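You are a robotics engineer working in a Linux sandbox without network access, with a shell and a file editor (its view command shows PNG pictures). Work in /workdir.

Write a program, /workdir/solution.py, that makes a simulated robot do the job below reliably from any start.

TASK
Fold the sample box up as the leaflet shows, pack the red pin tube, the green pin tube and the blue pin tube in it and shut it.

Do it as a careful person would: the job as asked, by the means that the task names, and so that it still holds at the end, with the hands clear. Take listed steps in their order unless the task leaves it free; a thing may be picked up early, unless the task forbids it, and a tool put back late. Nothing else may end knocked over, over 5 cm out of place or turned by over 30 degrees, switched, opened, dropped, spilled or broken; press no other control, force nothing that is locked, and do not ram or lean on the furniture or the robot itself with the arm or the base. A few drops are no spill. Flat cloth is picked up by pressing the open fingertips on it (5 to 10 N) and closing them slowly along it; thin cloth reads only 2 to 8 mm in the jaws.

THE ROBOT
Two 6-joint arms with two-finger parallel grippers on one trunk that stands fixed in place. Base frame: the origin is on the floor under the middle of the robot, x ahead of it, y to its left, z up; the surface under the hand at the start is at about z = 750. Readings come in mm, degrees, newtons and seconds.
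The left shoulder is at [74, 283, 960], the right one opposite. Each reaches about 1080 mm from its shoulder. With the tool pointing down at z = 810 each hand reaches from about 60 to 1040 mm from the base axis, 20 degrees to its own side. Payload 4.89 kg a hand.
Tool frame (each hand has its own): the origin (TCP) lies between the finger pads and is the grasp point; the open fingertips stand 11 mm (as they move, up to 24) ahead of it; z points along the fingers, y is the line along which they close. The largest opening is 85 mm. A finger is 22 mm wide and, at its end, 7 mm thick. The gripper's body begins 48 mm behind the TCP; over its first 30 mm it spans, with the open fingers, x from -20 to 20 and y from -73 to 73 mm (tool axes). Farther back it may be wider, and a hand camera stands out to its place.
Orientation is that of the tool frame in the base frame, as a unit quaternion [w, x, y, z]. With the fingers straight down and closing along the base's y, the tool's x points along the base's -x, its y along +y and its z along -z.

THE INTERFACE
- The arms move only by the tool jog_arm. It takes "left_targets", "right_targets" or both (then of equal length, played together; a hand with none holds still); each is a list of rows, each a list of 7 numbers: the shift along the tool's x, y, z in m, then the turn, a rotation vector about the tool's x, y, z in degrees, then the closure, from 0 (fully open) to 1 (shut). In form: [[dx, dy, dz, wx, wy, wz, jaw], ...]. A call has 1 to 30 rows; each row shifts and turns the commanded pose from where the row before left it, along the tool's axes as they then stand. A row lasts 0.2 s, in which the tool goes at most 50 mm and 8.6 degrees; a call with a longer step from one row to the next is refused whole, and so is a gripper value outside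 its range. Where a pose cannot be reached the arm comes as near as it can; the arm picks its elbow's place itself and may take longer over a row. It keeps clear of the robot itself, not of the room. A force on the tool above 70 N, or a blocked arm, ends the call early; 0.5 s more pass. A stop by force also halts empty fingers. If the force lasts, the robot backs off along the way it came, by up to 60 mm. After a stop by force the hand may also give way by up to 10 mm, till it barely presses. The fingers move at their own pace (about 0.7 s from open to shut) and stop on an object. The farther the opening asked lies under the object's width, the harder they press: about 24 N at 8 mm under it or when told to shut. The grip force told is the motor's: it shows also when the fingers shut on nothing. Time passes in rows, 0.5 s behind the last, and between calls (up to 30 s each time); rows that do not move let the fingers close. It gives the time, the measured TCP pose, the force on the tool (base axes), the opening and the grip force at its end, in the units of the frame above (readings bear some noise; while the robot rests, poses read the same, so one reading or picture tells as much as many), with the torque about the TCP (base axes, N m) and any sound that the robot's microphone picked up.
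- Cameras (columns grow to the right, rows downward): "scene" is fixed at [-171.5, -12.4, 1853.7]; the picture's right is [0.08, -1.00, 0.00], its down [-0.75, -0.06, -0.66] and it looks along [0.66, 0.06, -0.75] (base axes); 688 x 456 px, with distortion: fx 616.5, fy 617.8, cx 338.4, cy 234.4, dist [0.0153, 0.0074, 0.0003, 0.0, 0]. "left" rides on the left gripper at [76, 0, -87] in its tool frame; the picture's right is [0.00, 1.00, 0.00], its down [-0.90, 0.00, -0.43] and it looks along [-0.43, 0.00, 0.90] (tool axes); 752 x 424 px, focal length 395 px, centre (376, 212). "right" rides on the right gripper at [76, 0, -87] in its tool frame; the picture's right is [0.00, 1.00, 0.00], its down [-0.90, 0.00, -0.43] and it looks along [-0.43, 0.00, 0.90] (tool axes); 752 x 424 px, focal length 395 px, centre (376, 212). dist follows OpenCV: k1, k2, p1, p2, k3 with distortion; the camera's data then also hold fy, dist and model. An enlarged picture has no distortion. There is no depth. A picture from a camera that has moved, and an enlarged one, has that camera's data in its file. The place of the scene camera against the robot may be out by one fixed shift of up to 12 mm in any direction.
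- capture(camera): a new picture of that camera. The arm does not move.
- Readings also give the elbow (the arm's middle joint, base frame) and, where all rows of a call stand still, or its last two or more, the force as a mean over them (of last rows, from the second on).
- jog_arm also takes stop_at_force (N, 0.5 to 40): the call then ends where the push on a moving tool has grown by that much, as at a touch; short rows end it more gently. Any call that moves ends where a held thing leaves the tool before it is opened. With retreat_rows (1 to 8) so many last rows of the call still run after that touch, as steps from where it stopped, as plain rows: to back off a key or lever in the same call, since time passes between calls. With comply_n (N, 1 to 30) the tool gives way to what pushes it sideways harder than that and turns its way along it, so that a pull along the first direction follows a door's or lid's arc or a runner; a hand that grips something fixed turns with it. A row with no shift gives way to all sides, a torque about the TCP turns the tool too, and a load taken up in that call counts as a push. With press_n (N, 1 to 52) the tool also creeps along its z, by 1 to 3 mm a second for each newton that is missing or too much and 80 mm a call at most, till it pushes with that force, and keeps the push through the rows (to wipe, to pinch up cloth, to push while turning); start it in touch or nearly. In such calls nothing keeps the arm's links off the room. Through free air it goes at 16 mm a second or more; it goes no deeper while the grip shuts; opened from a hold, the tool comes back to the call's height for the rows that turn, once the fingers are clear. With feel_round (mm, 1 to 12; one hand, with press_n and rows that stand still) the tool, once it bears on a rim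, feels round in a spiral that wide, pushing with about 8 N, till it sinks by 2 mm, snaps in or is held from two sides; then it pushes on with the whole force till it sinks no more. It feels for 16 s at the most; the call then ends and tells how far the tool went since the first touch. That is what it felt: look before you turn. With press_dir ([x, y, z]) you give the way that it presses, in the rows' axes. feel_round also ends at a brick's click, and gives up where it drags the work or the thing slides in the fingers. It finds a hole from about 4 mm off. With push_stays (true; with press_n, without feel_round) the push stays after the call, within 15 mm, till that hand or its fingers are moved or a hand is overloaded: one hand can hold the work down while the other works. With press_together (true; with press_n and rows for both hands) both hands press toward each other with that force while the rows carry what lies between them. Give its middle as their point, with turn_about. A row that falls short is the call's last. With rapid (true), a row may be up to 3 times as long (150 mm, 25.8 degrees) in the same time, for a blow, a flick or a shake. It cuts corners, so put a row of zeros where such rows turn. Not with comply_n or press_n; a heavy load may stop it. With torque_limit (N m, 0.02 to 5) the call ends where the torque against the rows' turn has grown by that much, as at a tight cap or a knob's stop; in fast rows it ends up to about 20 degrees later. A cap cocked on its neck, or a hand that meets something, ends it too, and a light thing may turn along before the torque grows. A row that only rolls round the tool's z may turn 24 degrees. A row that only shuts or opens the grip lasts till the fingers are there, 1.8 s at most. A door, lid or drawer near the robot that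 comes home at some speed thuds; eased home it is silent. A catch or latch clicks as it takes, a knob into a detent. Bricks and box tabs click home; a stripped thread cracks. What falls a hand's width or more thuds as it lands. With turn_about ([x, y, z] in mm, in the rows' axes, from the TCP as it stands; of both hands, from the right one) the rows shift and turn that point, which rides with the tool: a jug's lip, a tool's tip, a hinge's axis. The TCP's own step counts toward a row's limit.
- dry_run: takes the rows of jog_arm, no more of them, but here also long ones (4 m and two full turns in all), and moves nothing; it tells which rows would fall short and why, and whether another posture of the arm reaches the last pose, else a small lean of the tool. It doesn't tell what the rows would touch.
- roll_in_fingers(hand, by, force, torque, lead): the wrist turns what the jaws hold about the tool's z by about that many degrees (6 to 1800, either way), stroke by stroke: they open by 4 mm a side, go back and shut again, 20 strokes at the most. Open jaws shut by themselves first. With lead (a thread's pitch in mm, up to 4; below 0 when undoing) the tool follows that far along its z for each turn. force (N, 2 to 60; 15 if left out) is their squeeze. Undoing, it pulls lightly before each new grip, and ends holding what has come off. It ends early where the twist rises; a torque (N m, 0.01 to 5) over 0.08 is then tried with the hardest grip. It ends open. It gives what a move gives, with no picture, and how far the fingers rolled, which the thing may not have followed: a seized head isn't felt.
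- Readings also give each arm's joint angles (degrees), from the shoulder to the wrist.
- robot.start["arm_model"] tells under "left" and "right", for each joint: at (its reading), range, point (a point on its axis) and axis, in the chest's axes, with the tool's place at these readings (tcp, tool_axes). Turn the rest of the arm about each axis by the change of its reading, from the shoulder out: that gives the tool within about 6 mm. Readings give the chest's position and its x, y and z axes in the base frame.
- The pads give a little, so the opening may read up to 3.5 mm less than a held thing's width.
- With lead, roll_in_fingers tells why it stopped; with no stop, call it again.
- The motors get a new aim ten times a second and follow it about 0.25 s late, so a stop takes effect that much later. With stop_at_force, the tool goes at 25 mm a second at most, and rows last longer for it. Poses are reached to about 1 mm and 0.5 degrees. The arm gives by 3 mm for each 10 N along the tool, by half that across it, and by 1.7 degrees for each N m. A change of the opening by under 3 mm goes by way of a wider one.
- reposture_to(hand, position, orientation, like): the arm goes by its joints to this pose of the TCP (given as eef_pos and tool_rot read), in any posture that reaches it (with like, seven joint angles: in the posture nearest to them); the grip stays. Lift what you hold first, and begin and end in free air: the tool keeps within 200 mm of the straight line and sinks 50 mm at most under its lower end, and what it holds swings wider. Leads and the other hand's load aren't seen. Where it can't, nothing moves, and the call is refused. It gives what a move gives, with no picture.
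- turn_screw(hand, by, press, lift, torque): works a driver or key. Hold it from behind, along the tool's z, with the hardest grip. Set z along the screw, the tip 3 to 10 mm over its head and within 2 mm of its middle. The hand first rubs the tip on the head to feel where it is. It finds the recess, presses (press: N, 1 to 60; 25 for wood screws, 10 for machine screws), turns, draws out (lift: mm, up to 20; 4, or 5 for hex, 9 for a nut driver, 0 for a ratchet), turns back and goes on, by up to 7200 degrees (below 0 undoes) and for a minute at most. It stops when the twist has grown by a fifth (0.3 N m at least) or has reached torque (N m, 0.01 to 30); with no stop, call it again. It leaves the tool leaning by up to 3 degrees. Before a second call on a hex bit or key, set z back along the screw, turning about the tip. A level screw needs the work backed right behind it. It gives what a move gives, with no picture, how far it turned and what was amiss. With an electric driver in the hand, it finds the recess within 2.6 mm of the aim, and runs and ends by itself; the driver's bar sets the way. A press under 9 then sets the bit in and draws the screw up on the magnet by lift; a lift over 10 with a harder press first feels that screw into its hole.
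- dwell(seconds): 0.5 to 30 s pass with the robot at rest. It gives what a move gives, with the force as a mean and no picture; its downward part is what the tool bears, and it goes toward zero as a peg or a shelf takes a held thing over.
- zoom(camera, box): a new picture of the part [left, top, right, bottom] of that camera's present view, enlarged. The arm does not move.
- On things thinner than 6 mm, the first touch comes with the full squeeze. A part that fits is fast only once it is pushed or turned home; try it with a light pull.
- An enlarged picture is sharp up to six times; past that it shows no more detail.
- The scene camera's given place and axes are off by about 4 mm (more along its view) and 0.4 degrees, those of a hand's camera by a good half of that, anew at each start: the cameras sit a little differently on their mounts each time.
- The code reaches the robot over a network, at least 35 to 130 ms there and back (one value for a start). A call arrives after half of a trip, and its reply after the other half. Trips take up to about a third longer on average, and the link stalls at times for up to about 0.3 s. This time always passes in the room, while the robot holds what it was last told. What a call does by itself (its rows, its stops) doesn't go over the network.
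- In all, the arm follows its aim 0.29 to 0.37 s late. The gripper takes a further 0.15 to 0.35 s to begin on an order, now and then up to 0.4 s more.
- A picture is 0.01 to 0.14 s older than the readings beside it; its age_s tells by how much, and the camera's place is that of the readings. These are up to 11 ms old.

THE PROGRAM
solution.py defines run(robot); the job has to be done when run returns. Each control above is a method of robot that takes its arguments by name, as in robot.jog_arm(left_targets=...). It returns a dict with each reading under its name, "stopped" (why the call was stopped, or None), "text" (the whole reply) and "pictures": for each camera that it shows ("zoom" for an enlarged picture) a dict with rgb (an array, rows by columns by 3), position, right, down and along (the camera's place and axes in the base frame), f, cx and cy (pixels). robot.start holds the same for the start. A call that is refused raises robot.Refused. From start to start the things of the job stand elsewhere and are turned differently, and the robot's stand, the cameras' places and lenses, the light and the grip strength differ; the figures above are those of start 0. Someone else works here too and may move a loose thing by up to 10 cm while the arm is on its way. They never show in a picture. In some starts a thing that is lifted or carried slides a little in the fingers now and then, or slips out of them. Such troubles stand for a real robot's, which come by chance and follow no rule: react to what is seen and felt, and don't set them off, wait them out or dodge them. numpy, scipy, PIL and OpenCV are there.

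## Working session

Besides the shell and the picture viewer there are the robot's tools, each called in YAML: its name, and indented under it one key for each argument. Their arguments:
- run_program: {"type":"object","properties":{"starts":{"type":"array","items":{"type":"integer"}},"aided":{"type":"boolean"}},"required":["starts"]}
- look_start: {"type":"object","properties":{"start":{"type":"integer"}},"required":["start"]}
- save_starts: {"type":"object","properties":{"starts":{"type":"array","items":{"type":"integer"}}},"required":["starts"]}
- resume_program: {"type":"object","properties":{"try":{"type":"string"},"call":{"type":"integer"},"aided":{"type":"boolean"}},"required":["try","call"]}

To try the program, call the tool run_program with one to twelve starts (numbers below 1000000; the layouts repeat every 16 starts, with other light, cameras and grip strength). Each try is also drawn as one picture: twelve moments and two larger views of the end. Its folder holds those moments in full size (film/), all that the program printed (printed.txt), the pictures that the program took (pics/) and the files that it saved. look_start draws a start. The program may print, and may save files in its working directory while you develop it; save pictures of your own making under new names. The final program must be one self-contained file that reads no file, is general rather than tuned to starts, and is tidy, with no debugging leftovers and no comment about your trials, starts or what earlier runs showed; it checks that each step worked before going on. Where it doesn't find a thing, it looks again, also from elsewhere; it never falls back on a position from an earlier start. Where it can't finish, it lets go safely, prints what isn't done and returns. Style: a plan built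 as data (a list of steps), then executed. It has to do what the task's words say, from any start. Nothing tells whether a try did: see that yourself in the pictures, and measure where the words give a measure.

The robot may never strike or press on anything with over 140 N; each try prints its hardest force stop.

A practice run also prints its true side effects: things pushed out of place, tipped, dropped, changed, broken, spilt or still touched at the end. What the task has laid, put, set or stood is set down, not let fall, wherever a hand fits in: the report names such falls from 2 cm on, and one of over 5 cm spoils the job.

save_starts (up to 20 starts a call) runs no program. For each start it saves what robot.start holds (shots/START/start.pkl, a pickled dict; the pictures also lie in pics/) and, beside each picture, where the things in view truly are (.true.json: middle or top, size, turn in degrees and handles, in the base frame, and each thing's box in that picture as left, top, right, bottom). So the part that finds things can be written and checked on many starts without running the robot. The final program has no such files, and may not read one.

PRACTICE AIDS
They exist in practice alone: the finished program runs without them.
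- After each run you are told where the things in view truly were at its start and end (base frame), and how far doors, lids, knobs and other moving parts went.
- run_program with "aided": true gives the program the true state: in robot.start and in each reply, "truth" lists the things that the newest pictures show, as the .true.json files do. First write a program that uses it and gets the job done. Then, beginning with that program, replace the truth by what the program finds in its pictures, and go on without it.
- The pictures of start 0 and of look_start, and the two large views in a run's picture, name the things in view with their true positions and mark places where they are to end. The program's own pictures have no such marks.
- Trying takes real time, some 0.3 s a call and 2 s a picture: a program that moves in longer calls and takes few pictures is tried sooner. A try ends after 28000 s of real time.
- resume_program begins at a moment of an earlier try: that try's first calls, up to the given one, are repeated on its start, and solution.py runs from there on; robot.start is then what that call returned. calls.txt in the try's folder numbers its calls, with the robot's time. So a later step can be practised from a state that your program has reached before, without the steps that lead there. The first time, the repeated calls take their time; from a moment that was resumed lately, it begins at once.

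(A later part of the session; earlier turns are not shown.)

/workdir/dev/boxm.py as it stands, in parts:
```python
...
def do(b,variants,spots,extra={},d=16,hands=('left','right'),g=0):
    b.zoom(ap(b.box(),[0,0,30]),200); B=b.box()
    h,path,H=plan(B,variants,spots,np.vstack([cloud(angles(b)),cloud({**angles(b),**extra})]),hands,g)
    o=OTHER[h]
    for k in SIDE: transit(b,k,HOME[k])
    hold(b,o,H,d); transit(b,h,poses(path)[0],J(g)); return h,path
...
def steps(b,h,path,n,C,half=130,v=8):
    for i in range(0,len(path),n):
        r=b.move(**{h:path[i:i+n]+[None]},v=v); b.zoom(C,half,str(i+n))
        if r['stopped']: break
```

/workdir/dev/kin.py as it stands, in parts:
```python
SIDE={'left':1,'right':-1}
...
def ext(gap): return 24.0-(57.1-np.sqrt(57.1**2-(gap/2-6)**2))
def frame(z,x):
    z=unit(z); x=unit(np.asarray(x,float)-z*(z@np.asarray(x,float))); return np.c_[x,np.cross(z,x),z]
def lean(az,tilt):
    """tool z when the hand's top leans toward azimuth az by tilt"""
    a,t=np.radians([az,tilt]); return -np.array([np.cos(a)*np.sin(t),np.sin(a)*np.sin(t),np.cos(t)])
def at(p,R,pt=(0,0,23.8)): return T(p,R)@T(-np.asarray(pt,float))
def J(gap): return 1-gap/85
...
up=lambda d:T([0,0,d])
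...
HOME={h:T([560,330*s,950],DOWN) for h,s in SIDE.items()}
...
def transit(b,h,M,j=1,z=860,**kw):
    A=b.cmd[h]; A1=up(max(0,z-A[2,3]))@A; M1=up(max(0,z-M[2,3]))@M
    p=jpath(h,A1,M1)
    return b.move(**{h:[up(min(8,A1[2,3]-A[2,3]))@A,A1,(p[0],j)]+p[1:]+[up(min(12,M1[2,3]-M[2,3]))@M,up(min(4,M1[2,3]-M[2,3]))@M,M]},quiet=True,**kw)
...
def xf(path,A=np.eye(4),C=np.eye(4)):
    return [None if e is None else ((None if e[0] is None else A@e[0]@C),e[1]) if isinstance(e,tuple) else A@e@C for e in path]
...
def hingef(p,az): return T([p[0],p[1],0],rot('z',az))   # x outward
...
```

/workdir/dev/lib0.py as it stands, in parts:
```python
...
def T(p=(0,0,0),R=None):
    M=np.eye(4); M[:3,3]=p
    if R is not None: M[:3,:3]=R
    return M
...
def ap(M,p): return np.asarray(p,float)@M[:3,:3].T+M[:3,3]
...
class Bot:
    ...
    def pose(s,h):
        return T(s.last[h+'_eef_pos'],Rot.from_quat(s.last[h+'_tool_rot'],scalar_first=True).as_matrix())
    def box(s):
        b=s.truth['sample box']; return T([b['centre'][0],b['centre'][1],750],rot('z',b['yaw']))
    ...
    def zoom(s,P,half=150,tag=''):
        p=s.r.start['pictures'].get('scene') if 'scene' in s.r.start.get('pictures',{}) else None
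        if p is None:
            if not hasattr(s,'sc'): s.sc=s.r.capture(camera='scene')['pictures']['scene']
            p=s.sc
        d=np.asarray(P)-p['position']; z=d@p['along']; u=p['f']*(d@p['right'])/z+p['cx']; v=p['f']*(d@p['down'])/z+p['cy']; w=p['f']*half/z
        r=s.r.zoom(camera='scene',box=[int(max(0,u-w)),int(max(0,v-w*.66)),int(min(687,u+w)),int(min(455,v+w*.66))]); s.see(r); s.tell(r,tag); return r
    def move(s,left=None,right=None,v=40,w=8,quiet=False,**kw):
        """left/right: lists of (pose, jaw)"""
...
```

View /workdir/dev/v.png

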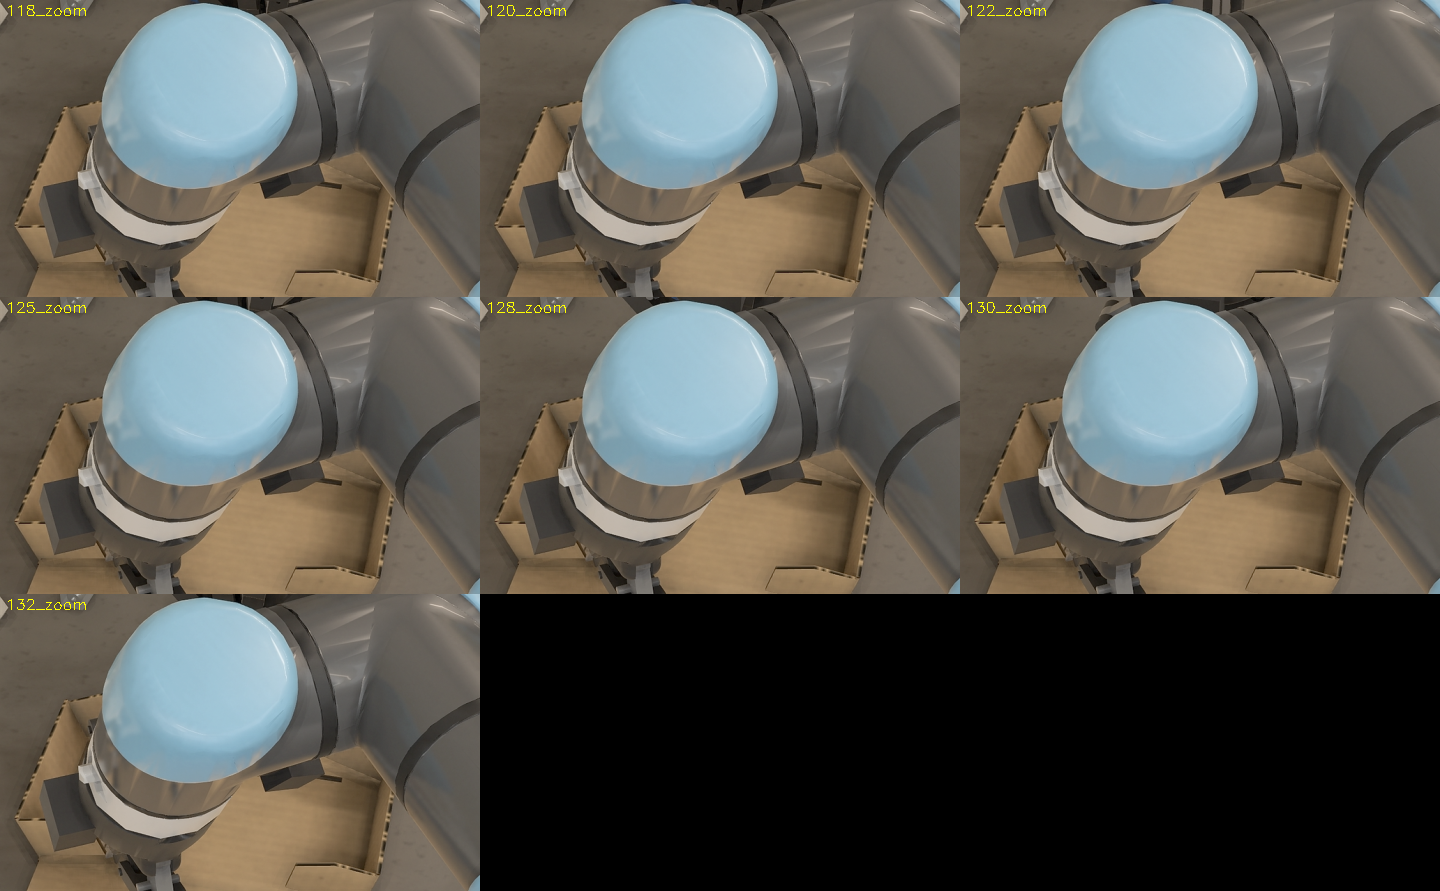

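```bash
cd /workdir && cat runs/014_start9/calls.txt | tail -24 | cut -c1-150; cat >> dev/boxm.py <<'EOF'
def cor(x,z,ln): return at([x,0,z],frame(lean(0,ln),[1,0,0]),(-11,0,23.8))
def sync(b,h):
    b.move(**{h:[None,None]},quiet=True); print('  sync',b.pose(h)[:3,3]-b.cmd[h][:3,3]); b.cmd[h]=b.pose(h)
EOF
cat > dev/e8.py <<'EOF'
def main(robot):
    b=Bot(robot); b.zoom([712,88,780],200)
    P=[cor(88,8,-1),cor(88,0,-1),cor(82,0,-1),cor(76,0,-1),cor(73,0,-1),cor(72,5,-1),cor(70.5,11,0),cor(66,20,10),cor(58,29,20),cor(48,36,20),cor(35,43,20),cor(20,50,15),cor(5,56,8),cor(-10,60,8),cor(-22,56,8),cor(-32,46,5),cor(-33,36,0),cor(-30,28,0),cor(-30,90,0)]
    h,p=do(b,[xf(P,hingef((x,-56.6),-90)) for x in (0,20,-20)],[(x,y,3) for x in (-50,0) for y in (15,35)],extra={'front wall':90,'wall top':45,'inner wall':45},d=20)
    C=ap(b.box(),[0,-40,30]); i=0; sync(b,h)
    for n in (9,1,1,1,1,1,1,1,1,1,1):
        b.move(**{h:p[i:i+n]+[None]},v=8); b.zoom(C,150); i+=n
EOF
dev/mk e8
```

```text
81 267.5 s zoom
82 267.6 s capture
83 267.7 s zoom
84 267.8 s zoom
85 271.7 s jog_arm
86 273.7 s jog_arm
87 277.6 s jog_arm
88 279.6 s jog_arm
89 283.5 s jog_arm
90 286.5 s jog_arm
91 286.6 s zoom
92 288.5 s jog_arm
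93 288.6 s zoom
94 290.2 s jog_arm
95 290.3 s zoom
96 297.1 s jog_arm
97 298.0 s jog_arm
98 298.1 s zoom
99 300.1 s jog_arm
100 300.1 s zoom
101 302.5 s jog_arm
102 302.6 s zoom
103 305.1 s jog_arm
104 305.2 s zoom
```

resume_program:
  try: "013_start9"
  call: 81
  aided: true

```text
start 9: the program ran to its end; ended at 306 s after 31 calls; force stops 0; side effects: sample box is still touched; picture: runs/015_start9/film.png
truly, at the start (base frame, mm): sample box middle [759.0, 125.0, 751.0], turned -41.0 degrees; red pin tube middle [641.0, -198.0, 760.0], turned 42.0 degrees; sample box inside top [760.0, 126.0, 753.0], turned -41.0 degrees; green pin tube middle [420.0, 26.0, 760.0], turned -129.0 degrees; blue pin tube middle [544.0, -150.0, 760.0], turned -153.0 degrees; sample box left front ear middle [622.0, 141.0, 751.0], turned to 0.0 degrees (shut 90.0, open 0.0); sample box left side middle [671.0, 200.0, 751.0], turned to 0.0 degrees (shut 90.0, open 0.0); sample box left back ear middle [720.0, 257.0, 751.0], turned to 0.0 degrees (shut 90.0, open 0.0); sample box wall top middle [696.0, 50.0, 751.0], turned to -0.0 degrees (shut 90.0, open 0.0); sample box inner wall middle [681.0, 33.0, 751.0], turned to 0.0 degrees (shut 90.0, open 0.0); sample box front wall middle [710.0, 67.0, 751.0], turned to -0.0 degrees (shut 90.0, open 0.0); sample box left lid wing middle [776.0, 306.0, 751.0], turned to 0.0 degrees (shut 90.0, open 0.0); sample box back wall middle [809.0, 182.0, 751.0], turned to -0.0 degrees (shut 90.0, open 0.0); sample box lid middle [854.0, 236.0, 751.0], turned to -0.0 degrees (shut 90.0, open 0.0); sample box right front ear middle [797.0, -9.0, 751.0], turned to 0.0 degrees (shut 90.0, open 0.0); sample box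 right side middle [847.0, 50.0, 751.0], turned to 0.0 degrees (shut 90.0, open 0.0)
truly, at the end (base frame, mm): sample box middle [716.0, 90.0, 751.0], turned -40.0 degrees; red pin tube middle [641.0, -198.0, 760.0], turned 42.0 degrees; sample box inside top [717.0, 91.0, 753.0], turned -40.0 degrees; green pin tube middle [420.0, 26.0, 760.0], turned -129.0 degrees; blue pin tube middle [544.0, -150.0, 760.0], turned -153.0 degrees; sample box left back ear middle [690.0, 183.0, 774.0], turned to 88.3 degrees (shut 90.0, open 0.0); sample box back wall middle [765.0, 148.0, 751.0], turned to 0.3 degrees (shut 90.0, open 0.0); sample box left side middle [639.0, 155.0, 770.0], turned to 77.5 degrees (shut 90.0, open 0.0); sample box left front ear middle [619.0, 97.0, 775.0], turned to 79.8 degrees (shut 90.0, open 0.0); sample box right front ear middle [740.0, -6.0, 777.0], turned to 78.5 degrees (shut 90.0, open 0.0); sample box front wall middle [667.0, 32.0, 752.0], turned to -0.0 degrees (shut 90.0, open 0.0); sample box right back ear middle [813.0, 79.0, 776.0], turned to 86.9 degrees (shut 90.0, open 0.0); sample box lid middle [810.0, 202.0, 752.0], turned to -0.1 degrees (shut 90.0, open 0.0); sample box wall top middle [652.0, 15.0, 752.0], turned to 4.2 degrees (shut 90.0, open 0.0); sample box inner wall middle [639.0, 0.0, 759.0], turned to 19.0 degrees (shut 90.0, open 0.0); sample box right side middle [794.0, 24.0, 770.0], turned to 71.3 degrees (shut 90.0, open 0.0)
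truly, parts that move: sample box left front ear turns from 90 (shut) to 0 (open) degrees: 0 at the start, 0 to 79.8 on the way, 79.8 at the end; sample box left side turns from 90 (shut) to 0 (open) degrees: 0 at the start, 0 to 77.5 on the way, 77.5 at the end; sample box left back ear turns from 90 (shut) to 0 (open) degrees: 0 at the start, 0 to 88.3 on the way, 88.3 at the end; sample box wall top turns from 90 (shut) to 0 (open) degrees: -0 at the start, -0 to 20 on the way, 4.2 at the end; sample box inner wall turns from 90 (shut) to 0 (open) degrees: 0 at the start, 0 to 33.1 on the way, 19 at the end; sample box front wall turns from 90 (shut) to 0 (open) degrees: -0 at the start, -0.1 to 0.2 on the way, -0 at the end; sample box left lid wing turns from 90 (shut) to 0 (open) degrees: 0 at the start, 0 to 0.1 on the way, 0.1 at the end; sample box back wall turns from 90 (shut) to 0 (open) degrees: -0 at the start, -0 to 0.3 on the way, 0.3 at the end
```

```bash
cd /workdir && dev/s zoom [-10,-7,-2,-1]
```

```text
 | LBE 88, LFE 80, LS 78, RBE 87 | [([712.0, 88.0, 751.0], -41.0, 0)]
 | LBE 88, LFE 80, LS 78, RBE 87 | [([712.0, 88.0, 751.0], -41.0, 0)]
plan right (1, 0, (-50, 15, 3), 60, 40, 47, 57, 30)
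  t=280.6 left pos [700.5 137.1 773. ] err [ 2.    0.02 18.71] 0.5deg F [-10.6, 2.8, 40.6] gap 0.2 25.9 
  sync [ 0.01 -0.56 -0.09]
  t=289.7 right pos [637.2 -26.5 801.6] err [-2.59 -0.94  4.  ] 0.5deg F [-3.5, -9.0, 4.0] gap 0.0 22.4 
 | IW 33, LBE 88, LFE 80, LS 78, RBE 87, RFE 78, WT 20 | [([716.0, 91.0, 751.0], -40.0, 0)]
  t=291.1 right pos [647.1 -16.2 805.5] err [0.75 1.81 0.9 ] 0.4deg F [0.3, 0.1, -0.6] gap 0.0 25.5 
 | IW 19, LBE 88, LFE 80, LS 78, RBE 87, RFE 78, WT 4 | [([716.0, 91.0, 751.0], -40.0, 0)]
  t=292.6 right pos [655.2  -6.3 812. ] err [0.32 1.9  0.4 ] 0.3deg F [-0.1, 0.0, 0.1] gap 0.0 25.5 
 | IW 19, LBE 88, LFE 80, LS 78, RBE 87, RFE 78, WT 4 | [([716.0, 91.0, 751.0], -40.0, 0)]
  t=294.2 right pos [665.5   6.5 821.2] err [-0.33  2.1   1.06] 0.2deg F [-0.5, 0.6, -0.6] gap 0.0 25.7 
 | IW 19, LBE 88, LFE 80, LS 78, RBE 87, RFE 78, WT 4 | [([716.0, 91.0, 751.0], -40.0, 0)]
  t=295.9 right pos [676.8  19.7 830.3] err [-0.56  2.03  2.26] 0.2deg F [-0.4, -0.1, 0.3] gap 0.0 26.0 
 | IW 19, LBE 88, LFE 80, LS 78, RBE 87, RFE 78, RS 71, WT 4 | [([716.0, 90.0, 751.0], -40.0, 0)]
  t=297.3 right pos [686.4  31.7 833.6] err [-0.8   2.71  1.56] 0.2deg F [-0.9, -0.1, -0.3] gap 0.0 25.7 
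 | IW 19, LBE 88, LFE 80, LS 78, RBE 87, RFE 78, RS 71, WT 4 | [([716.0, 90.0, 751.0], -40.0, 0)]
  t=298.9 right pos [692.7  39.4 828.8] err [-2.38  1.35  0.76] 0.2deg F [-0.1, -0.3, -1.3] gap 0.0 25.9 
 | IW 19, LBE 88, LFE 80, LS 78, RBE 87, RFE 78, RS 71, WT 4 | [([716.0, 90.0, 751.0], -40.0, 0)]
  t=300.6 right pos [700.9  48.  819.2] err [-1.51  1.52  0.45] 0.1deg F [0.0, -0.4, -0.6] gap 0.0 25.8 
 | IW 19, LBE 88, LFE 80, LS 78, RBE 87, RFE 78, RS 71, WT 4 | [([716.0, 90.0, 751.0], -40.0, 0)]
  t=302.0 right pos [702.7  49.9 809.9] err [-1.69  1.13  0.1 ] 0.3deg F [-0.2, -0.2, 0.2] gap 0.0 25.9 
 | IW 19, LBE 88, LFE 80, LS 78, RBE 87, RFE 78, RS 71, WT 4 | [([716.0, 90.0, 751.0], -40.0, 0)]
  t=303.4 right pos [701.2  46.8 803.1] err [-1.23  0.3   1.3 ] 0.1deg F [-0.4, 0.5, 0.0] gap 0.0 26.3 
 | IW 19, LBE 88, LFE 80, LS 78, RBE 87, RFE 78, RS 71, WT 4 | [([716.0, 90.0, 751.0], -40.0, 0)]
  t=306.1 right pos [703.1  48.7 866.2] err [0.67 2.2  2.4 ] 0.1deg F [0.6, -0.7, -0.1] gap 0.0 25.7 
 | IW 19, LBE 88, LFE 80, LS 78, RBE 87, RFE 78, RS 71, WT 4 | [([716.0, 90.0, 751.0], -40.0, 0)]
/workdir/runs/015_start9
```

View /workdir/dev/v.png

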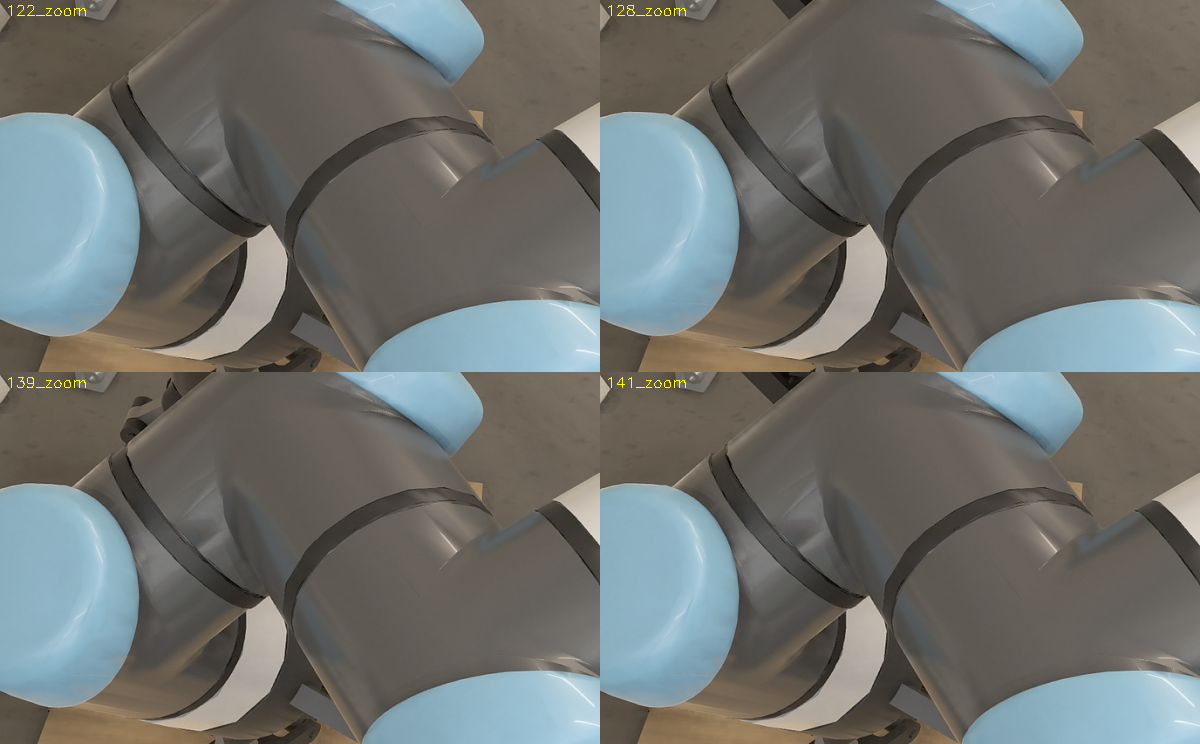

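```bash
cd /workdir && tail -1 runs/015_start9/calls.txt; cat > dev/e9.py <<'EOF'
def main(robot):
    b=Bot(robot); b.zoom([712,88,780],200); B=b.box(); h='right'
    P=[cor(90,30,10),cor(90,4.5,10),cor(76,4.5,10),cor(68,12,15),cor(58,21,20),cor(48,32,20),cor(35,43,20),cor(20,50,15),cor(5,56,8),cor(-10,58,8),cor(-22,54,8),cor(-32,46,5),cor(-33,36,0),cor(-30,28,0),cor(-30,90,0)]
    p=xf(P,B@hingef((20,-56.6),-90))
    transit(b,h,p[0])
    C=ap(b.box(),[0,-40,30]); i=0; sync(b,h)
    for n in (4,1,1,1,1,1,1,1,1,1,1,1):
        b.move(**{h:p[i:i+n]+[None]},v=8); b.zoom(C,200); i+=n
EOF
dev/mk e9
```

```text
112 306.2 s zoom
```

resume_program:
  try: "015_start9"
  call: 112
  aided: true

```text
start 9: the program ran to its end; ended at 331 s after 28 calls; force stops 0; side effects: sample box is still touched; picture: runs/016_start9/film.png
truly, at the start (base frame, mm): sample box middle [759.0, 125.0, 751.0], turned -41.0 degrees; red pin tube middle [641.0, -198.0, 760.0], turned 42.0 degrees; sample box inside top [760.0, 126.0, 753.0], turned -41.0 degrees; green pin tube middle [420.0, 26.0, 760.0], turned -129.0 degrees; blue pin tube middle [544.0, -150.0, 760.0], turned -153.0 degrees; sample box left front ear middle [622.0, 141.0, 751.0], turned to 0.0 degrees (shut 90.0, open 0.0); sample box left side middle [671.0, 200.0, 751.0], turned to 0.0 degrees (shut 90.0, open 0.0); sample box left back ear middle [720.0, 257.0, 751.0], turned to 0.0 degrees (shut 90.0, open 0.0); sample box wall top middle [696.0, 50.0, 751.0], turned to -0.0 degrees (shut 90.0, open 0.0); sample box inner wall middle [681.0, 33.0, 751.0], turned to 0.0 degrees (shut 90.0, open 0.0); sample box front wall middle [710.0, 67.0, 751.0], turned to -0.0 degrees (shut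 90.0, open 0.0); sample box left lid wing middle [776.0, 306.0, 751.0], turned to 0.0 degrees (shut 90.0, open 0.0); sample box back wall middle [809.0, 182.0, 751.0], turned to -0.0 degrees (shut 90.0, open 0.0); sample box lid middle [854.0, 236.0, 751.0], turned to -0.0 degrees (shut 90.0, open 0.0); sample box right front ear middle [797.0, -9.0, 751.0], turned to 0.0 degrees (shut 90.0, open 0.0); sample box right side middle [847.0, 50.0, 751.0], turned to 0.0 degrees (shut 90.0, open 0.0)
truly, at the end (base frame, mm): sample box middle [716.0, 90.0, 751.0], turned -40.0 degrees; red pin tube middle [641.0, -198.0, 760.0], turned 42.0 degrees; sample box inside top [717.0, 91.0, 753.0], turned -40.0 degrees; green pin tube middle [420.0, 26.0, 760.0], turned -129.0 degrees; blue pin tube middle [544.0, -150.0, 760.0], turned -153.0 degrees; sample box left back ear middle [687.0, 185.0, 777.0], turned to 88.3 degrees (shut 90.0, open 0.0); sample box back wall middle [765.0, 148.0, 751.0], turned to 0.4 degrees (shut 90.0, open 0.0); sample box inner wall middle [667.0, 31.0, 809.0], turned to 22.2 degrees (shut 90.0, open 0.0); sample box left side middle [637.0, 157.0, 769.0], turned to 66.9 degrees (shut 90.0, open 0.0); sample box wall top middle [666.0, 31.0, 787.0], turned to 14.2 degrees (shut 90.0, open 0.0); sample box left front ear middle [617.0, 101.0, 778.0], turned to 84.7 degrees (shut 90.0, open 0.0); sample box front wall middle [673.0, 39.0, 768.0], turned to 58.7 degrees (shut 90.0, open 0.0); sample box right front ear middle [745.0, -7.0, 779.0], turned to 83.9 degrees (shut 90.0, open 0.0); sample box lid middle [810.0, 201.0, 752.0], turned to -0.1 degrees (shut 90.0, open 0.0); sample box right back ear middle [817.0, 76.0, 778.0], turned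 to 86.9 degrees (shut 90.0, open 0.0); sample box right side middle [797.0, 22.0, 768.0], turned to 62.4 degrees (shut 90.0, open 0.0)
truly, parts that move: sample box left front ear turns from 90 (shut) to 0 (open) degrees: 0 at the start, 0 to 149.7 on the way, 84.7 at the end; sample box left side turns from 90 (shut) to 0 (open) degrees: 0 at the start, 0 to 77.5 on the way, 66.9 at the end; sample box left back ear turns from 90 (shut) to 0 (open) degrees: 0 at the start, 0 to 88.3 on the way, 88.3 at the end; sample box wall top turns from 90 (shut) to 0 (open) degrees: -0 at the start, -0 to 33.9 on the way, 14.2 at the end; sample box inner wall turns from 90 (shut) to 0 (open) degrees: 0 at the start, 0 to 46.1 on the way, 22.2 at the end; sample box front wall turns from 90 (shut) to 0 (open) degrees: -0 at the start, -0.1 to 107.1 on the way, 58.7 at the end; sample box left lid wing turns from 90 (shut) to 0 (open) degrees: 0 at the start, 0 to 0.1 on the way, 0.1 at the end; sample box back wall turns from 90 (shut) to 0 (open) degrees: -0 at the start, -0 to 0.4 on the way, 0.4 at the end
```

```bash
cd /workdir && dev/s zoom [-1]; ls runs/016*/pics | tail; tail -3 runs/016*/calls.txt
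```

```text
 | IW 19, LBE 88, LFE 80, LS 78, RBE 87, RFE 78, RS 71, WT 4 | [([716.0, 90.0, 751.0], -40.0, 0)]
  sync [-1.37  0.02 -0.53]
  t=313.4 right pos [640.  -31.  782.6] err [-0.44  0.16  0.46] 0.4deg F [-3.6, -4.0, 1.1] gap 0.0 22.3 
 | IW 30, LBE 88, LFE 80, LS 78, RBE 87, RFE 78, WT 11 | [([716.0, 90.0, 751.0], -40.0, 0)]
  t=314.9 right pos [644.6 -25.1 790.1] err [-1.18 -0.3   0.5 ] 0.2deg F [-2.4, -2.1, 1.0] gap 0.0 22.0 
 | FW 8, IW 35, LBE 88, LFE 80, LS 78, RBE 87, RFE 78, WT 14 | [([716.0, 90.0, 751.0], -40.0, 0)]
  t=316.3 right pos [650.6 -17.7 800.3] err [-1.61 -0.56 -0.3 ] 0.2deg F [-0.5, -4.7, -0.9] gap 0.0 22.0 
 | FW 16, IW 39, LBE 88, LFE 80, LS 78, RBE 87, RFE 78, WT 16 | [([716.0, 90.0, 751.0], -40.0, 0)]
  t=318.0 right pos [658.4  -8.3 813.7] err [-2.16 -1.12  2.1 ] 0.2deg F [-2.5, -6.2, 2.9] gap 0.0 22.0 
 | FW 32, IW 41, LBE 88, LFE 80, LS 78, RBE 87, RFE 78, WT 18 | [([716.0, 90.0, 751.0], -40.0, 0)]
  t=319.6 right pos [669.    4.1 822.5] err [-2.29 -1.51  2.36] 0.2deg F [-3.5, -3.4, 5.5] gap 0.0 22.0 
 | FW 47, IW 46, LBE 88, LFE 80, LS 78, RBE 87, RFE 78, RS 71, WT 20 | [([716.0, 90.0, 751.0], -40.0, 0)]
  t=321.2 right pos [680.3  17.8 829.8] err [-2.29 -1.27  1.76] 0.5deg F [-2.6, -2.5, 4.8] gap 0.0 22.2 
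 | FW 66, IW 42, LBE 88, LFE 82, LS 77, RBE 87, RFE 80, RS 71, WT 19 | [([716.0, 90.0, 751.0], -40.0, 0)]
  t=322.7 right pos [691.2  30.2 831. ] err [-1.04 -0.36  0.96] 0.5deg F [-1.7, -0.1, 3.7] gap 0.0 21.9 
 | FW 85, IW 36, LBE 88, LFE 88, LS 77, RBE 87, RFE 87, RS 71, WT 16 | [([716.0, 90.0, 751.0], -40.0, 0)]
  t=324.1 right pos [698.6  38.9 827.4] err [-1.35 -0.86  1.36] 0.5deg F [-2.0, -2.9, 4.8] gap 0.0 21.8 
 | FW 95, IW 37, LBE 88, LFE 117, LS 76, RBE 87, RFE 107, RS 71, WT 17 | [([716.0, 90.0, 751.0], -40.0, 0)]
  t=325.6 right pos [705.8  47.4 821.3] err [-1.33 -0.92  2.55] 0.3deg F [-2.0, -3.0, 4.6] gap 0.0 22.3 
 | FW 104, IW 42, LBE 88, LFE 148, LS 70, RBE 87, RFE 145, RS 69, WT 22 | [([716.0, 90.0, 751.0], -40.0, 0)]
  t=327.0 right pos [709.   50.9 817.7] err [-0.08  0.26  7.9 ] 0.7deg F [0.3, -0.8, 12.4] gap 0.0 21.9 
 | FW 106, IW 44, LBE 88, LFE 150, LS 67, RBE 87, RFE 148, RS 66, WT 29 | [([716.0, 90.0, 751.0], -40.0, 0)]
  t=328.5 right pos [709.2  51.4 817.2] err [ 2.05  3.06 15.4 ] 1.3deg F [4.1, 5.5, 25.2] gap 0.0 21.8 
 | FW 107, IW 39, LBE 88, LFE 146, LS 65, RBE 87, RFE 145, RS 64, WT 34 | [([716.0, 90.0, 751.0], -40.0, 0)]
  t=331.1 right pos [705.7  48.9 863.8] err [-1.45  0.56  0.  ] 0.3deg F [0.0, 0.2, 0.3] gap 0.0 26.0 
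 | FW 59, IW 22, LBE 88, LFE 85, LS 67, RBE 87, RFE 84, RS 62, WT 14 | [([716.0, 90.0, 751.0], -40.0, 0)]
/workdir/runs/016_start9
163_zoom.json
163_zoom.png
165_zoom.json
165_zoom.png
167_zoom.json
167_zoom.png
169_zoom.json
169_zoom.png
171_zoom.json
171_zoom.png
138 328.5 s zoom
139 331.1 s jog_arm
140 331.2 s zoom
```

```bash
cd /workdir && cat >> dev/boxm.py <<'EOF'
def foldp(l,a0,top,h=7,ln=10,ov=3):
    out=[]; u=np.array([np.sin(np.radians(ln)),np.cos(np.radians(ln))])
    for a in list(np.arange(a0,top,9))+[top]:
        t=np.radians(a); d=np.array([np.cos(t),np.sin(t)]); n=np.array([d[1],-d[0]])
        p=(l*d-h*u if a<90-ln else (l-h)*d)+1.5*n+[0,1.5]-[np.interp(a,[40,80],[ov,1]),0]
        p[1]=max(p[1],22*u[0]+.5)
        if not out: out+=[cor(p[0]+ov+8,p[1],ln),cor(p[0]+ov,p[1],ln)]
        out.append(cor(*p,ln))
    return out
def strad(y,z,g,ln,x=0):
    """outer finger's inner tip corner at box (x,y,z); top leans to the front by ln"""
    return (at([x,y,z],frame(lean(-90,ln),[-1,0,0]),(0,-g/2,ext(g))),J(g))
EOF
cat > dev/e9.py <<'EOF'
def main(robot):
    b=Bot(robot); b.zoom([712,88,780],200); B=b.box(); h='right'
    P=foldp(37.5,20,162); P+=[up(40)@P[-1]]
    p=xf(P,B@hingef((20,-99.5),-90))
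    transit(b,h,p[0])
    C=ap(b.box(),[0,-40,30]); i=0; sync(b,h)
    steps(b,h,p[:-1],4,C,200)
    b.move(right=p[-2:-14:-1]); b.zoom(C,200)
    for k in SIDE: transit(b,k,HOME[k])
    b.zoom(C,150)
EOF
dev/mk e9
```

```text
(no output)
```

resume_program:
  try: "015_start9"
  call: 112
  aided: true

```text
start 9: the program ran to its end; ended at 333 s after 19 calls; force stops 0; side effects: none; picture: runs/017_start9/film.png
truly, at the start (base frame, mm): sample box middle [759.0, 125.0, 751.0], turned -41.0 degrees; red pin tube middle [641.0, -198.0, 760.0], turned 42.0 degrees; sample box inside top [760.0, 126.0, 753.0], turned -41.0 degrees; green pin tube middle [420.0, 26.0, 760.0], turned -129.0 degrees; blue pin tube middle [544.0, -150.0, 760.0], turned -153.0 degrees; sample box left front ear middle [622.0, 141.0, 751.0], turned to 0.0 degrees (shut 90.0, open 0.0); sample box left side middle [671.0, 200.0, 751.0], turned to 0.0 degrees (shut 90.0, open 0.0); sample box left back ear middle [720.0, 257.0, 751.0], turned to 0.0 degrees (shut 90.0, open 0.0); sample box wall top middle [696.0, 50.0, 751.0], turned to -0.0 degrees (shut 90.0, open 0.0); sample box inner wall middle [681.0, 33.0, 751.0], turned to 0.0 degrees (shut 90.0, open 0.0); sample box front wall middle [710.0, 67.0, 751.0], turned to -0.0 degrees (shut 90.0, open 0.0); sample box left lid wing middle [776.0, 306.0, 751.0], turned to 0.0 degrees (shut 90.0, open 0.0); sample box back wall middle [809.0, 182.0, 751.0], turned to -0.0 degrees (shut 90.0, open 0.0); sample box lid middle [854.0, 236.0, 751.0], turned to -0.0 degrees (shut 90.0, open 0.0); sample box right front ear middle [797.0, -9.0, 751.0], turned to 0.0 degrees (shut 90.0, open 0.0); sample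 box right side middle [847.0, 50.0, 751.0], turned to 0.0 degrees (shut 90.0, open 0.0)
truly, at the end (base frame, mm): sample box middle [715.0, 90.0, 751.0], turned -40.0 degrees; red pin tube middle [641.0, -198.0, 760.0], turned 42.0 degrees; sample box inside top [716.0, 91.0, 753.0], turned -40.0 degrees; green pin tube middle [420.0, 26.0, 760.0], turned -129.0 degrees; blue pin tube middle [544.0, -150.0, 760.0], turned -153.0 degrees; sample box left side middle [638.0, 155.0, 770.0], turned to 77.5 degrees (shut 90.0, open 0.0); sample box left back ear middle [689.0, 182.0, 775.0], turned to 88.3 degrees (shut 90.0, open 0.0); sample box left lid wing middle [731.0, 272.0, 752.0], turned to 0.1 degrees (shut 90.0, open 0.0); sample box left front ear middle [619.0, 97.0, 775.0], turned to 79.8 degrees (shut 90.0, open 0.0); sample box back wall middle [764.0, 148.0, 752.0], turned to 0.2 degrees (shut 90.0, open 0.0); sample box lid middle [810.0, 202.0, 752.0], turned to -0.1 degrees (shut 90.0, open 0.0); sample box lid flap middle [852.0, 252.0, 752.0], turned to 0.0 degrees (shut 90.0, open 0.0); sample box front wall middle [666.0, 32.0, 752.0], turned to 0.2 degrees (shut 90.0, open 0.0); sample box inner wall middle [649.0, 11.0, 771.0], turned to 75.0 degrees (shut 90.0, open 0.0); sample box wall top middle [652.0, 15.0, 752.0], turned to 9.1 degrees (shut 90.0, open 0.0); sample box right back ear middle [813.0, 79.0, 776.0], turned to 86.9 degrees (shut 90.0, open 0.0)
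truly, parts that move: sample box left front ear turns from 90 (shut) to 0 (open) degrees: 0 at the start, 0 to 79.8 on the way, 79.8 at the end; sample box left side turns from 90 (shut) to 0 (open) degrees: 0 at the start, 0 to 77.5 on the way, 77.5 at the end; sample box left back ear turns from 90 (shut) to 0 (open) degrees: 0 at the start, 0 to 88.3 on the way, 88.3 at the end; sample box wall top turns from 90 (shut) to 0 (open) degrees: -0 at the start, -0 to 22.8 on the way, 9.1 at the end; sample box inner wall turns from 90 (shut) to 0 (open) degrees: 0 at the start, 0 to 143.4 on the way, 75 at the end; sample box front wall turns from 90 (shut) to 0 (open) degrees: -0 at the start, -0.1 to 11.4 on the way, 0.2 at the end; sample box left lid wing turns from 90 (shut) to 0 (open) degrees: 0 at the start, 0 to 0.1 on the way, 0.1 at the end; sample box back wall turns from 90 (shut) to 0 (open) degrees: -0 at the start, -0 to 0.3 on the way, 0.2 at the end
```

```bash
cd /workdir && echo 'tail -1 $d/calls.txt' >> dev/s; dev/s zoom [-1]
```

```text
 | IW 19, LBE 88, LFE 80, LS 78, RBE 87, RFE 78, RS 71, WT 4 | [([716.0, 90.0, 751.0], -40.0, 0)]
  sync [-1.5   1.23 -1.25]
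  t=312.2 right pos [637.8 -35.2 783. ] err [-1.1  -2.21 -0.  ] 0.3deg F [-2.5, -4.3, 1.4] gap 0.0 22.3 
4 | IW 24, LBE 88, LFE 80, LS 78, RBE 87, RFE 78, WT 8 | [([716.0, 90.0, 751.0], -40.0, 0)]
  t=314.1 right pos [647.6 -23.8 800.7] err [-0.99 -2.35  1.21] 0.3deg F [-2.7, -4.1, 2.3] gap 0.0 22.0 
8 | FW 6, IW 41, LBE 88, LFE 80, LS 78, RBE 87, RFE 78, WT 16 | [([716.0, 90.0, 751.0], -40.0, 0)]
  t=315.9 right pos [658.7  -9.1 805.1] err [-2.48 -2.65  1.85] 0.5deg F [-3.8, -5.9, 3.5] gap 0.0 21.4 
12 | FW 11, IW 63, LBE 88, LFE 80, LS 78, RBE 87, RFE 78, WT 23 | [([716.0, 90.0, 751.0], -40.0, 0)]
  t=317.8 right pos [670.    4.7 797. ] err [-2.07 -1.83  2.07] 0.3deg F [-3.1, -3.4, 2.8] gap 0.0 21.4 
16 | FW 7, IW 116, LBE 88, LFE 80, LS 78, RBE 87, RFE 78, RS 71, WT 22 | [([716.0, 90.0, 751.0], -40.0, 0)]
  t=319.4 right pos [675.3   9.4 785.9] err [-1.43 -2.69  2.02] 0.5deg F [-1.6, -1.9, 2.4] gap 0.0 22.2 
20 | IW 143, LBE 88, LFE 80, LS 78, RBE 87, RFE 78, RS 71, WT 19 | [([716.0, 90.0, 751.0], -40.0, 0)]
  t=322.7 right pos [648.6 -23.2 799.7] err [ 0.01 -1.75  0.21] 0.6deg F [-0.9, 0.4, 0.0] gap 0.0 25.6 
 | IW 75, LBE 88, LFE 80, LS 78, RBE 87, RFE 78, WT 9 | [([716.0, 90.0, 751.0], -40.0, 0)]
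 | IW 75, LBE 88, LFE 80, LS 78, RBE 87, WT 9 | [([715.0, 90.0, 751.0], -40.0, 0)]
/workdir/runs/017_start9
131 332.9 s zoom
```

View /workdir/dev/v.png

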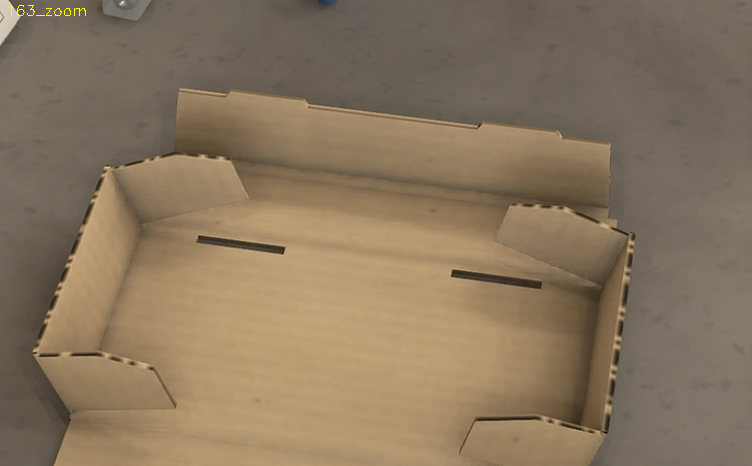

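```bash
cd /workdir && cat >> dev/boxm.py <<'EOF'
def d2(a): return np.array([np.cos(np.radians(a)),np.sin(np.radians(a))])
def roll_pt(f,beta,r,w=20): return np.array([0,1.5])+38.1*d2(f)+6.7*d2(f+w)+r*d2(f+beta)+1.5*d2(f+beta-90)
EOF
cat > dev/e9.py <<'EOF'
def main(robot):
    b=Bot(robot); b.zoom([712,88,780],200); B=b.box(); h='right'
    P=xf(foldp(37.5,20,75),T([43,0,0]))
    P+=[cor(*(roll_pt(f,80,28.6)-2*d2(f)),10) for f in np.linspace(8,88,11)]
    P+=[cor(*(roll_pt(88,be,28.6)-[0,2]),np.interp(be,[80,100,130],[10,-10,-10])) for be in (90,100,110)]
    p=xf(P,B@hingef((20,-56.6),-90))
    transit(b,h,p[0])
    C=ap(b.box(),[0,-40,30]); i=0
    steps(b,h,p[:-3],5,C,200); steps(b,h,p[-3:],1,C,200)
    b.move(right=p[-2:-14:-1]+[up(40)@p[-14]]); b.zoom(C,200)
    for k in SIDE: transit(b,k,HOME[k])
    b.zoom(C,150)
EOF
dev/mk e9
```

```text
(no output)
```

resume_program:
  try: "015_start9"
  call: 112
  aided: true

```text
start 9: the program ran to its end; ended at 339 s after 24 calls; force stops 0; side effects: none; picture: runs/018_start9/film.png
truly, at the start (base frame, mm): sample box middle [759.0, 125.0, 751.0], turned -41.0 degrees; red pin tube middle [641.0, -198.0, 760.0], turned 42.0 degrees; sample box inside top [760.0, 126.0, 753.0], turned -41.0 degrees; green pin tube middle [420.0, 26.0, 760.0], turned -129.0 degrees; blue pin tube middle [544.0, -150.0, 760.0], turned -153.0 degrees; sample box left front ear middle [622.0, 141.0, 751.0], turned to 0.0 degrees (shut 90.0, open 0.0); sample box left side middle [671.0, 200.0, 751.0], turned to 0.0 degrees (shut 90.0, open 0.0); sample box left back ear middle [720.0, 257.0, 751.0], turned to 0.0 degrees (shut 90.0, open 0.0); sample box wall top middle [696.0, 50.0, 751.0], turned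 to -0.0 degrees (shut 90.0, open 0.0); sample box inner wall middle [681.0, 33.0, 751.0], turned to 0.0 degrees (shut 90.0, open 0.0); sample box front wall middle [710.0, 67.0, 751.0], turned to -0.0 degrees (shut 90.0, open 0.0); sample box left lid wing middle [776.0, 306.0, 751.0], turned to 0.0 degrees (shut 90.0, open 0.0); sample box back wall middle [809.0, 182.0, 751.0], turned to -0.0 degrees (shut 90.0, open 0.0); sample box lid middle [854.0, 236.0, 751.0], turned to -0.0 degrees (shut 90.0, open 0.0); sample box right front ear middle [797.0, -9.0, 751.0], turned to 0.0 degrees (shut 90.0, open 0.0); sample box right side middle [847.0, 50.0, 751.0], turned to 0.0 degrees (shut 90.0, open 0.0)
truly, at the end (base frame, mm): sample box middle [715.0, 90.0, 751.0], turned -40.0 degrees; red pin tube middle [641.0, -198.0, 760.0], turned 42.0 degrees; sample box inside top [716.0, 91.0, 753.0], turned -40.0 degrees; green pin tube middle [420.0, 26.0, 760.0], turned -129.0 degrees; blue pin tube middle [544.0, -150.0, 760.0], turned -153.0 degrees; sample box left back ear middle [688.0, 184.0, 776.0], turned to 88.3 degrees (shut 90.0, open 0.0); sample box left side middle [637.0, 156.0, 770.0], turned to 71.5 degrees (shut 90.0, open 0.0); sample box left lid wing middle [731.0, 271.0, 752.0], turned to 0.1 degrees (shut 90.0, open 0.0); sample box left front ear middle [617.0, 98.0, 777.0], turned to 79.8 degrees (shut 90.0, open 0.0); sample box back wall middle [764.0, 147.0, 752.0], turned to 0.2 degrees (shut 90.0, open 0.0); sample box lid middle [810.0, 201.0, 752.0], turned to -0.1 degrees (shut 90.0, open 0.0); sample box inner wall middle [664.0, 28.0, 807.0], turned to 29.0 degrees (shut 90.0, open 0.0); sample box wall top middle [664.0, 28.0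, 786.0], turned to 9.9 degrees (shut 90.0, open 0.0); sample box front wall middle [672.0, 38.0, 767.0], turned to 54.7 degrees (shut 90.0, open 0.0); sample box lid flap middle [852.0, 252.0, 752.0], turned to 0.0 degrees (shut 90.0, open 0.0); sample box right back ear middle [813.0, 78.0, 776.0], turned to 86.9 degrees (shut 90.0, open 0.0)
truly, parts that move: sample box left front ear turns from 90 (shut) to 0 (open) degrees: 0 at the start, 0 to 123 on the way, 79.8 at the end; sample box left side turns from 90 (shut) to 0 (open) degrees: 0 at the start, 0 to 77.5 on the way, 71.5 at the end; sample box left back ear turns from 90 (shut) to 0 (open) degrees: 0 at the start, 0 to 88.3 on the way, 88.3 at the end; sample box wall top turns from 90 (shut) to 0 (open) degrees: -0 at the start, -0 to 22.8 on the way, 9.9 at the end; sample box inner wall turns from 90 (shut) to 0 (open) degrees: 0 at the start, 0 to 57.3 on the way, 29 at the end; sample box front wall turns from 90 (shut) to 0 (open) degrees: -0 at the start, -0 to 97.7 on the way, 54.7 at the end; sample box left lid wing turns from 90 (shut) to 0 (open) degrees: 0 at the start, 0 to 0.1 on the way, 0.1 at the end; sample box back wall turns from 90 (shut) to 0 (open) degrees: -0 at the start, -0 to 0.3 on the way, 0.2 at the end
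```

```bash
cd /workdir && dev/s zoom [-1]
```

```text
 | IW 19, LBE 88, LFE 80, LS 78, RBE 87, RFE 78, RS 71, WT 4 | [([716.0, 90.0, 751.0], -40.0, 0)]
  t=311.3 right pos [638.1 -31.3 787.3] err [-2.7  -0.57 -0.74] 0.5deg F [-2.1, -2.5, 1.0] gap 0.0 22.0 
5 | FW 2, IW 28, LBE 88, LFE 80, LS 78, RBE 87, RFE 78, WT 10 | [([716.0, 90.0, 751.0], -40.0, 0)]
  t=313.3 right pos [649.8 -17.5 802.3] err [-2.29 -0.23  0.33] 0.5deg F [-3.1, -2.7, 0.1] gap 0.0 21.8 
10 | FW 9, IW 45, LBE 88, LFE 80, LS 78, RBE 87, RFE 78, WT 18 | [([716.0, 90.0, 751.0], -40.0, 0)]
  t=316.4 right pos [671.3   7.8 829.1] err [-2.45 -0.73  1.55] 0.5deg F [-3.8, -1.3, 3.8] gap 0.0 22.1 
15 | FW 50, IW 44, LBE 88, LFE 80, LS 78, RBE 87, RFE 78, RS 71, WT 19 | [([716.0, 90.0, 751.0], -40.0, 0)]
  t=319.4 right pos [696.4  38.1 829.6] err [-2.58 -0.51  3.23] 0.3deg F [0.0, -2.3, 4.3] gap 0.0 21.5 
20 | FW 89, IW 43, LBE 88, LFE 90, LS 77, RBE 87, RFE 91, RS 71, WT 18 | [([716.0, 90.0, 751.0], -40.0, 0)]
  t=320.9 right pos [701.2  43.9 825.9] err [-2.42 -0.23  3.01] 0.1deg F [0.4, -3.8, 5.0] gap 0.0 21.8 
25 | FW 96, IW 43, LBE 88, LFE 123, LS 76, RBE 87, RFE 110, RS 71, WT 19 | [([716.0, 90.0, 751.0], -40.0, 0)]
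  t=322.3 right pos [704.6  48.  824.5] err [-2.08  0.22  4.25] 0.4deg F [0.0, -0.9, 7.1] gap 0.0 22.1 
1 | FW 96, IW 49, LBE 88, LFE 120, LS 74, RBE 87, RFE 111, RS 70, WT 23 | [([716.0, 90.0, 751.0], -40.0, 0)]
  t=323.8 right pos [708.   52.1 823.8] err [-1.45  1.02  7.  ] 0.5deg F [-1.3, -0.9, 14.5] gap 0.0 21.6 
2 | FW 98, IW 53, LBE 88, LFE 123, LS 72, RBE 87, RFE 114, RS 71, WT 22 | [([716.0, 90.0, 751.0], -40.0, 0)]
  t=325.0 right pos [708.1  52.1 822.4] err [-0.79  1.69 10.51] 0.7deg F [-0.4, 0.5, 19.3] gap 0.0 22.1 
3 | FW 98, IW 57, LBE 88, LFE 120, LS 72, RBE 87, RFE 115, RS 72, WT 22 | [([716.0, 90.0, 751.0], -40.0, 0)]
  t=328.8 right pos [655.8 -12.1 847.6] err [-1.13 -0.59 -2.13] 0.3deg F [0.5, -0.1, 0.0] gap 0.0 25.3 
 | FW 55, IW 29, LBE 88, LFE 80, LS 72, RBE 87, RFE 78, WT 10 | [([716.0, 90.0, 751.0], -40.0, 0)]
 | FW 55, IW 29, LBE 88, LFE 80, LS 72, RBE 87, WT 10 | [([715.0, 90.0, 751.0], -40.0, 0)]
/workdir/runs/018_start9
136 338.9 s zoom
```

View /workdir/dev/v.png

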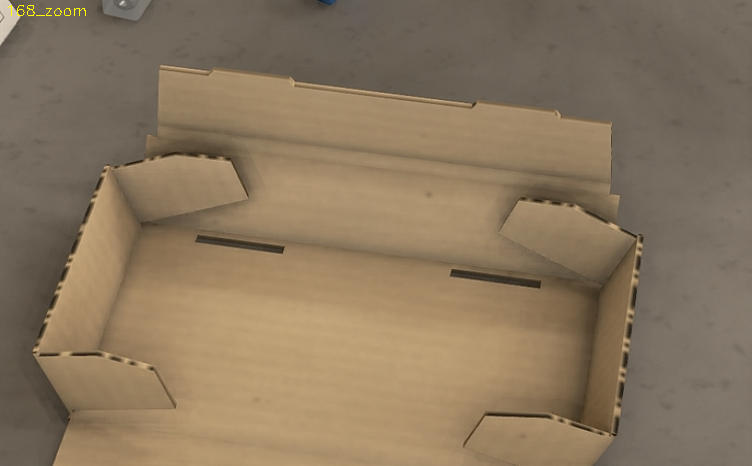

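```bash
cd /workdir && cat > dev/e9.py <<'EOF'
def main(robot):
    b=Bot(robot); b.zoom([712,88,780],200); B=b.box(); C=ap(b.box(),[0,-40,30])
    for sx in (-1,1):
        P=[cor(25,22,-1),cor(12,22,-1),cor(0,22,-1),cor(-2,22,-1),None,cor(12,22,-1),cor(25,22,-1)]
        h,p=do(b,[xf(P,hingef((96.5*sx,0),90-90*sx))],[(-40*sx,0,3),(-40*sx,-25,3)],d=10)
        steps(b,h,p,5,C,200,v=5)
    P=xf(foldp(37.5,20,110,ov=3),T([43,0,0])); n=len(P)
    P+=[cor(*(roll_pt(f,np.interp(f,[10,40],[100,75]),28.6)),10) for f in np.linspace(15,82,10)]
    P+=[cor(*(roll_pt(82,be,28.6)-[0,2]),np.interp(be,[80,100,130],[10,-5,-5])) for be in (85,95,105,115)]
    h,p=do(b,[xf(P,hingef((x,-56.6),-90)) for x in (0,20,-20)],[(x,y,3) for x in (-50,0) for y in (15,35)],extra={'front wall':90,'wall top':45,'inner wall':45},d=16)
    steps(b,h,p[:n],n,C,200); steps(b,h,p[n:-4],5,C,200); steps(b,h,p[-4:],1,C,200)
    b.move(**{h:p[-2:-12:-1]+[up(40)@p[-12]]}); b.zoom(C,200)
    for k in SIDE: transit(b,k,HOME[k])
    b.zoom(C,150)
EOF
dev/mk e9
```

```text
(no output)
```

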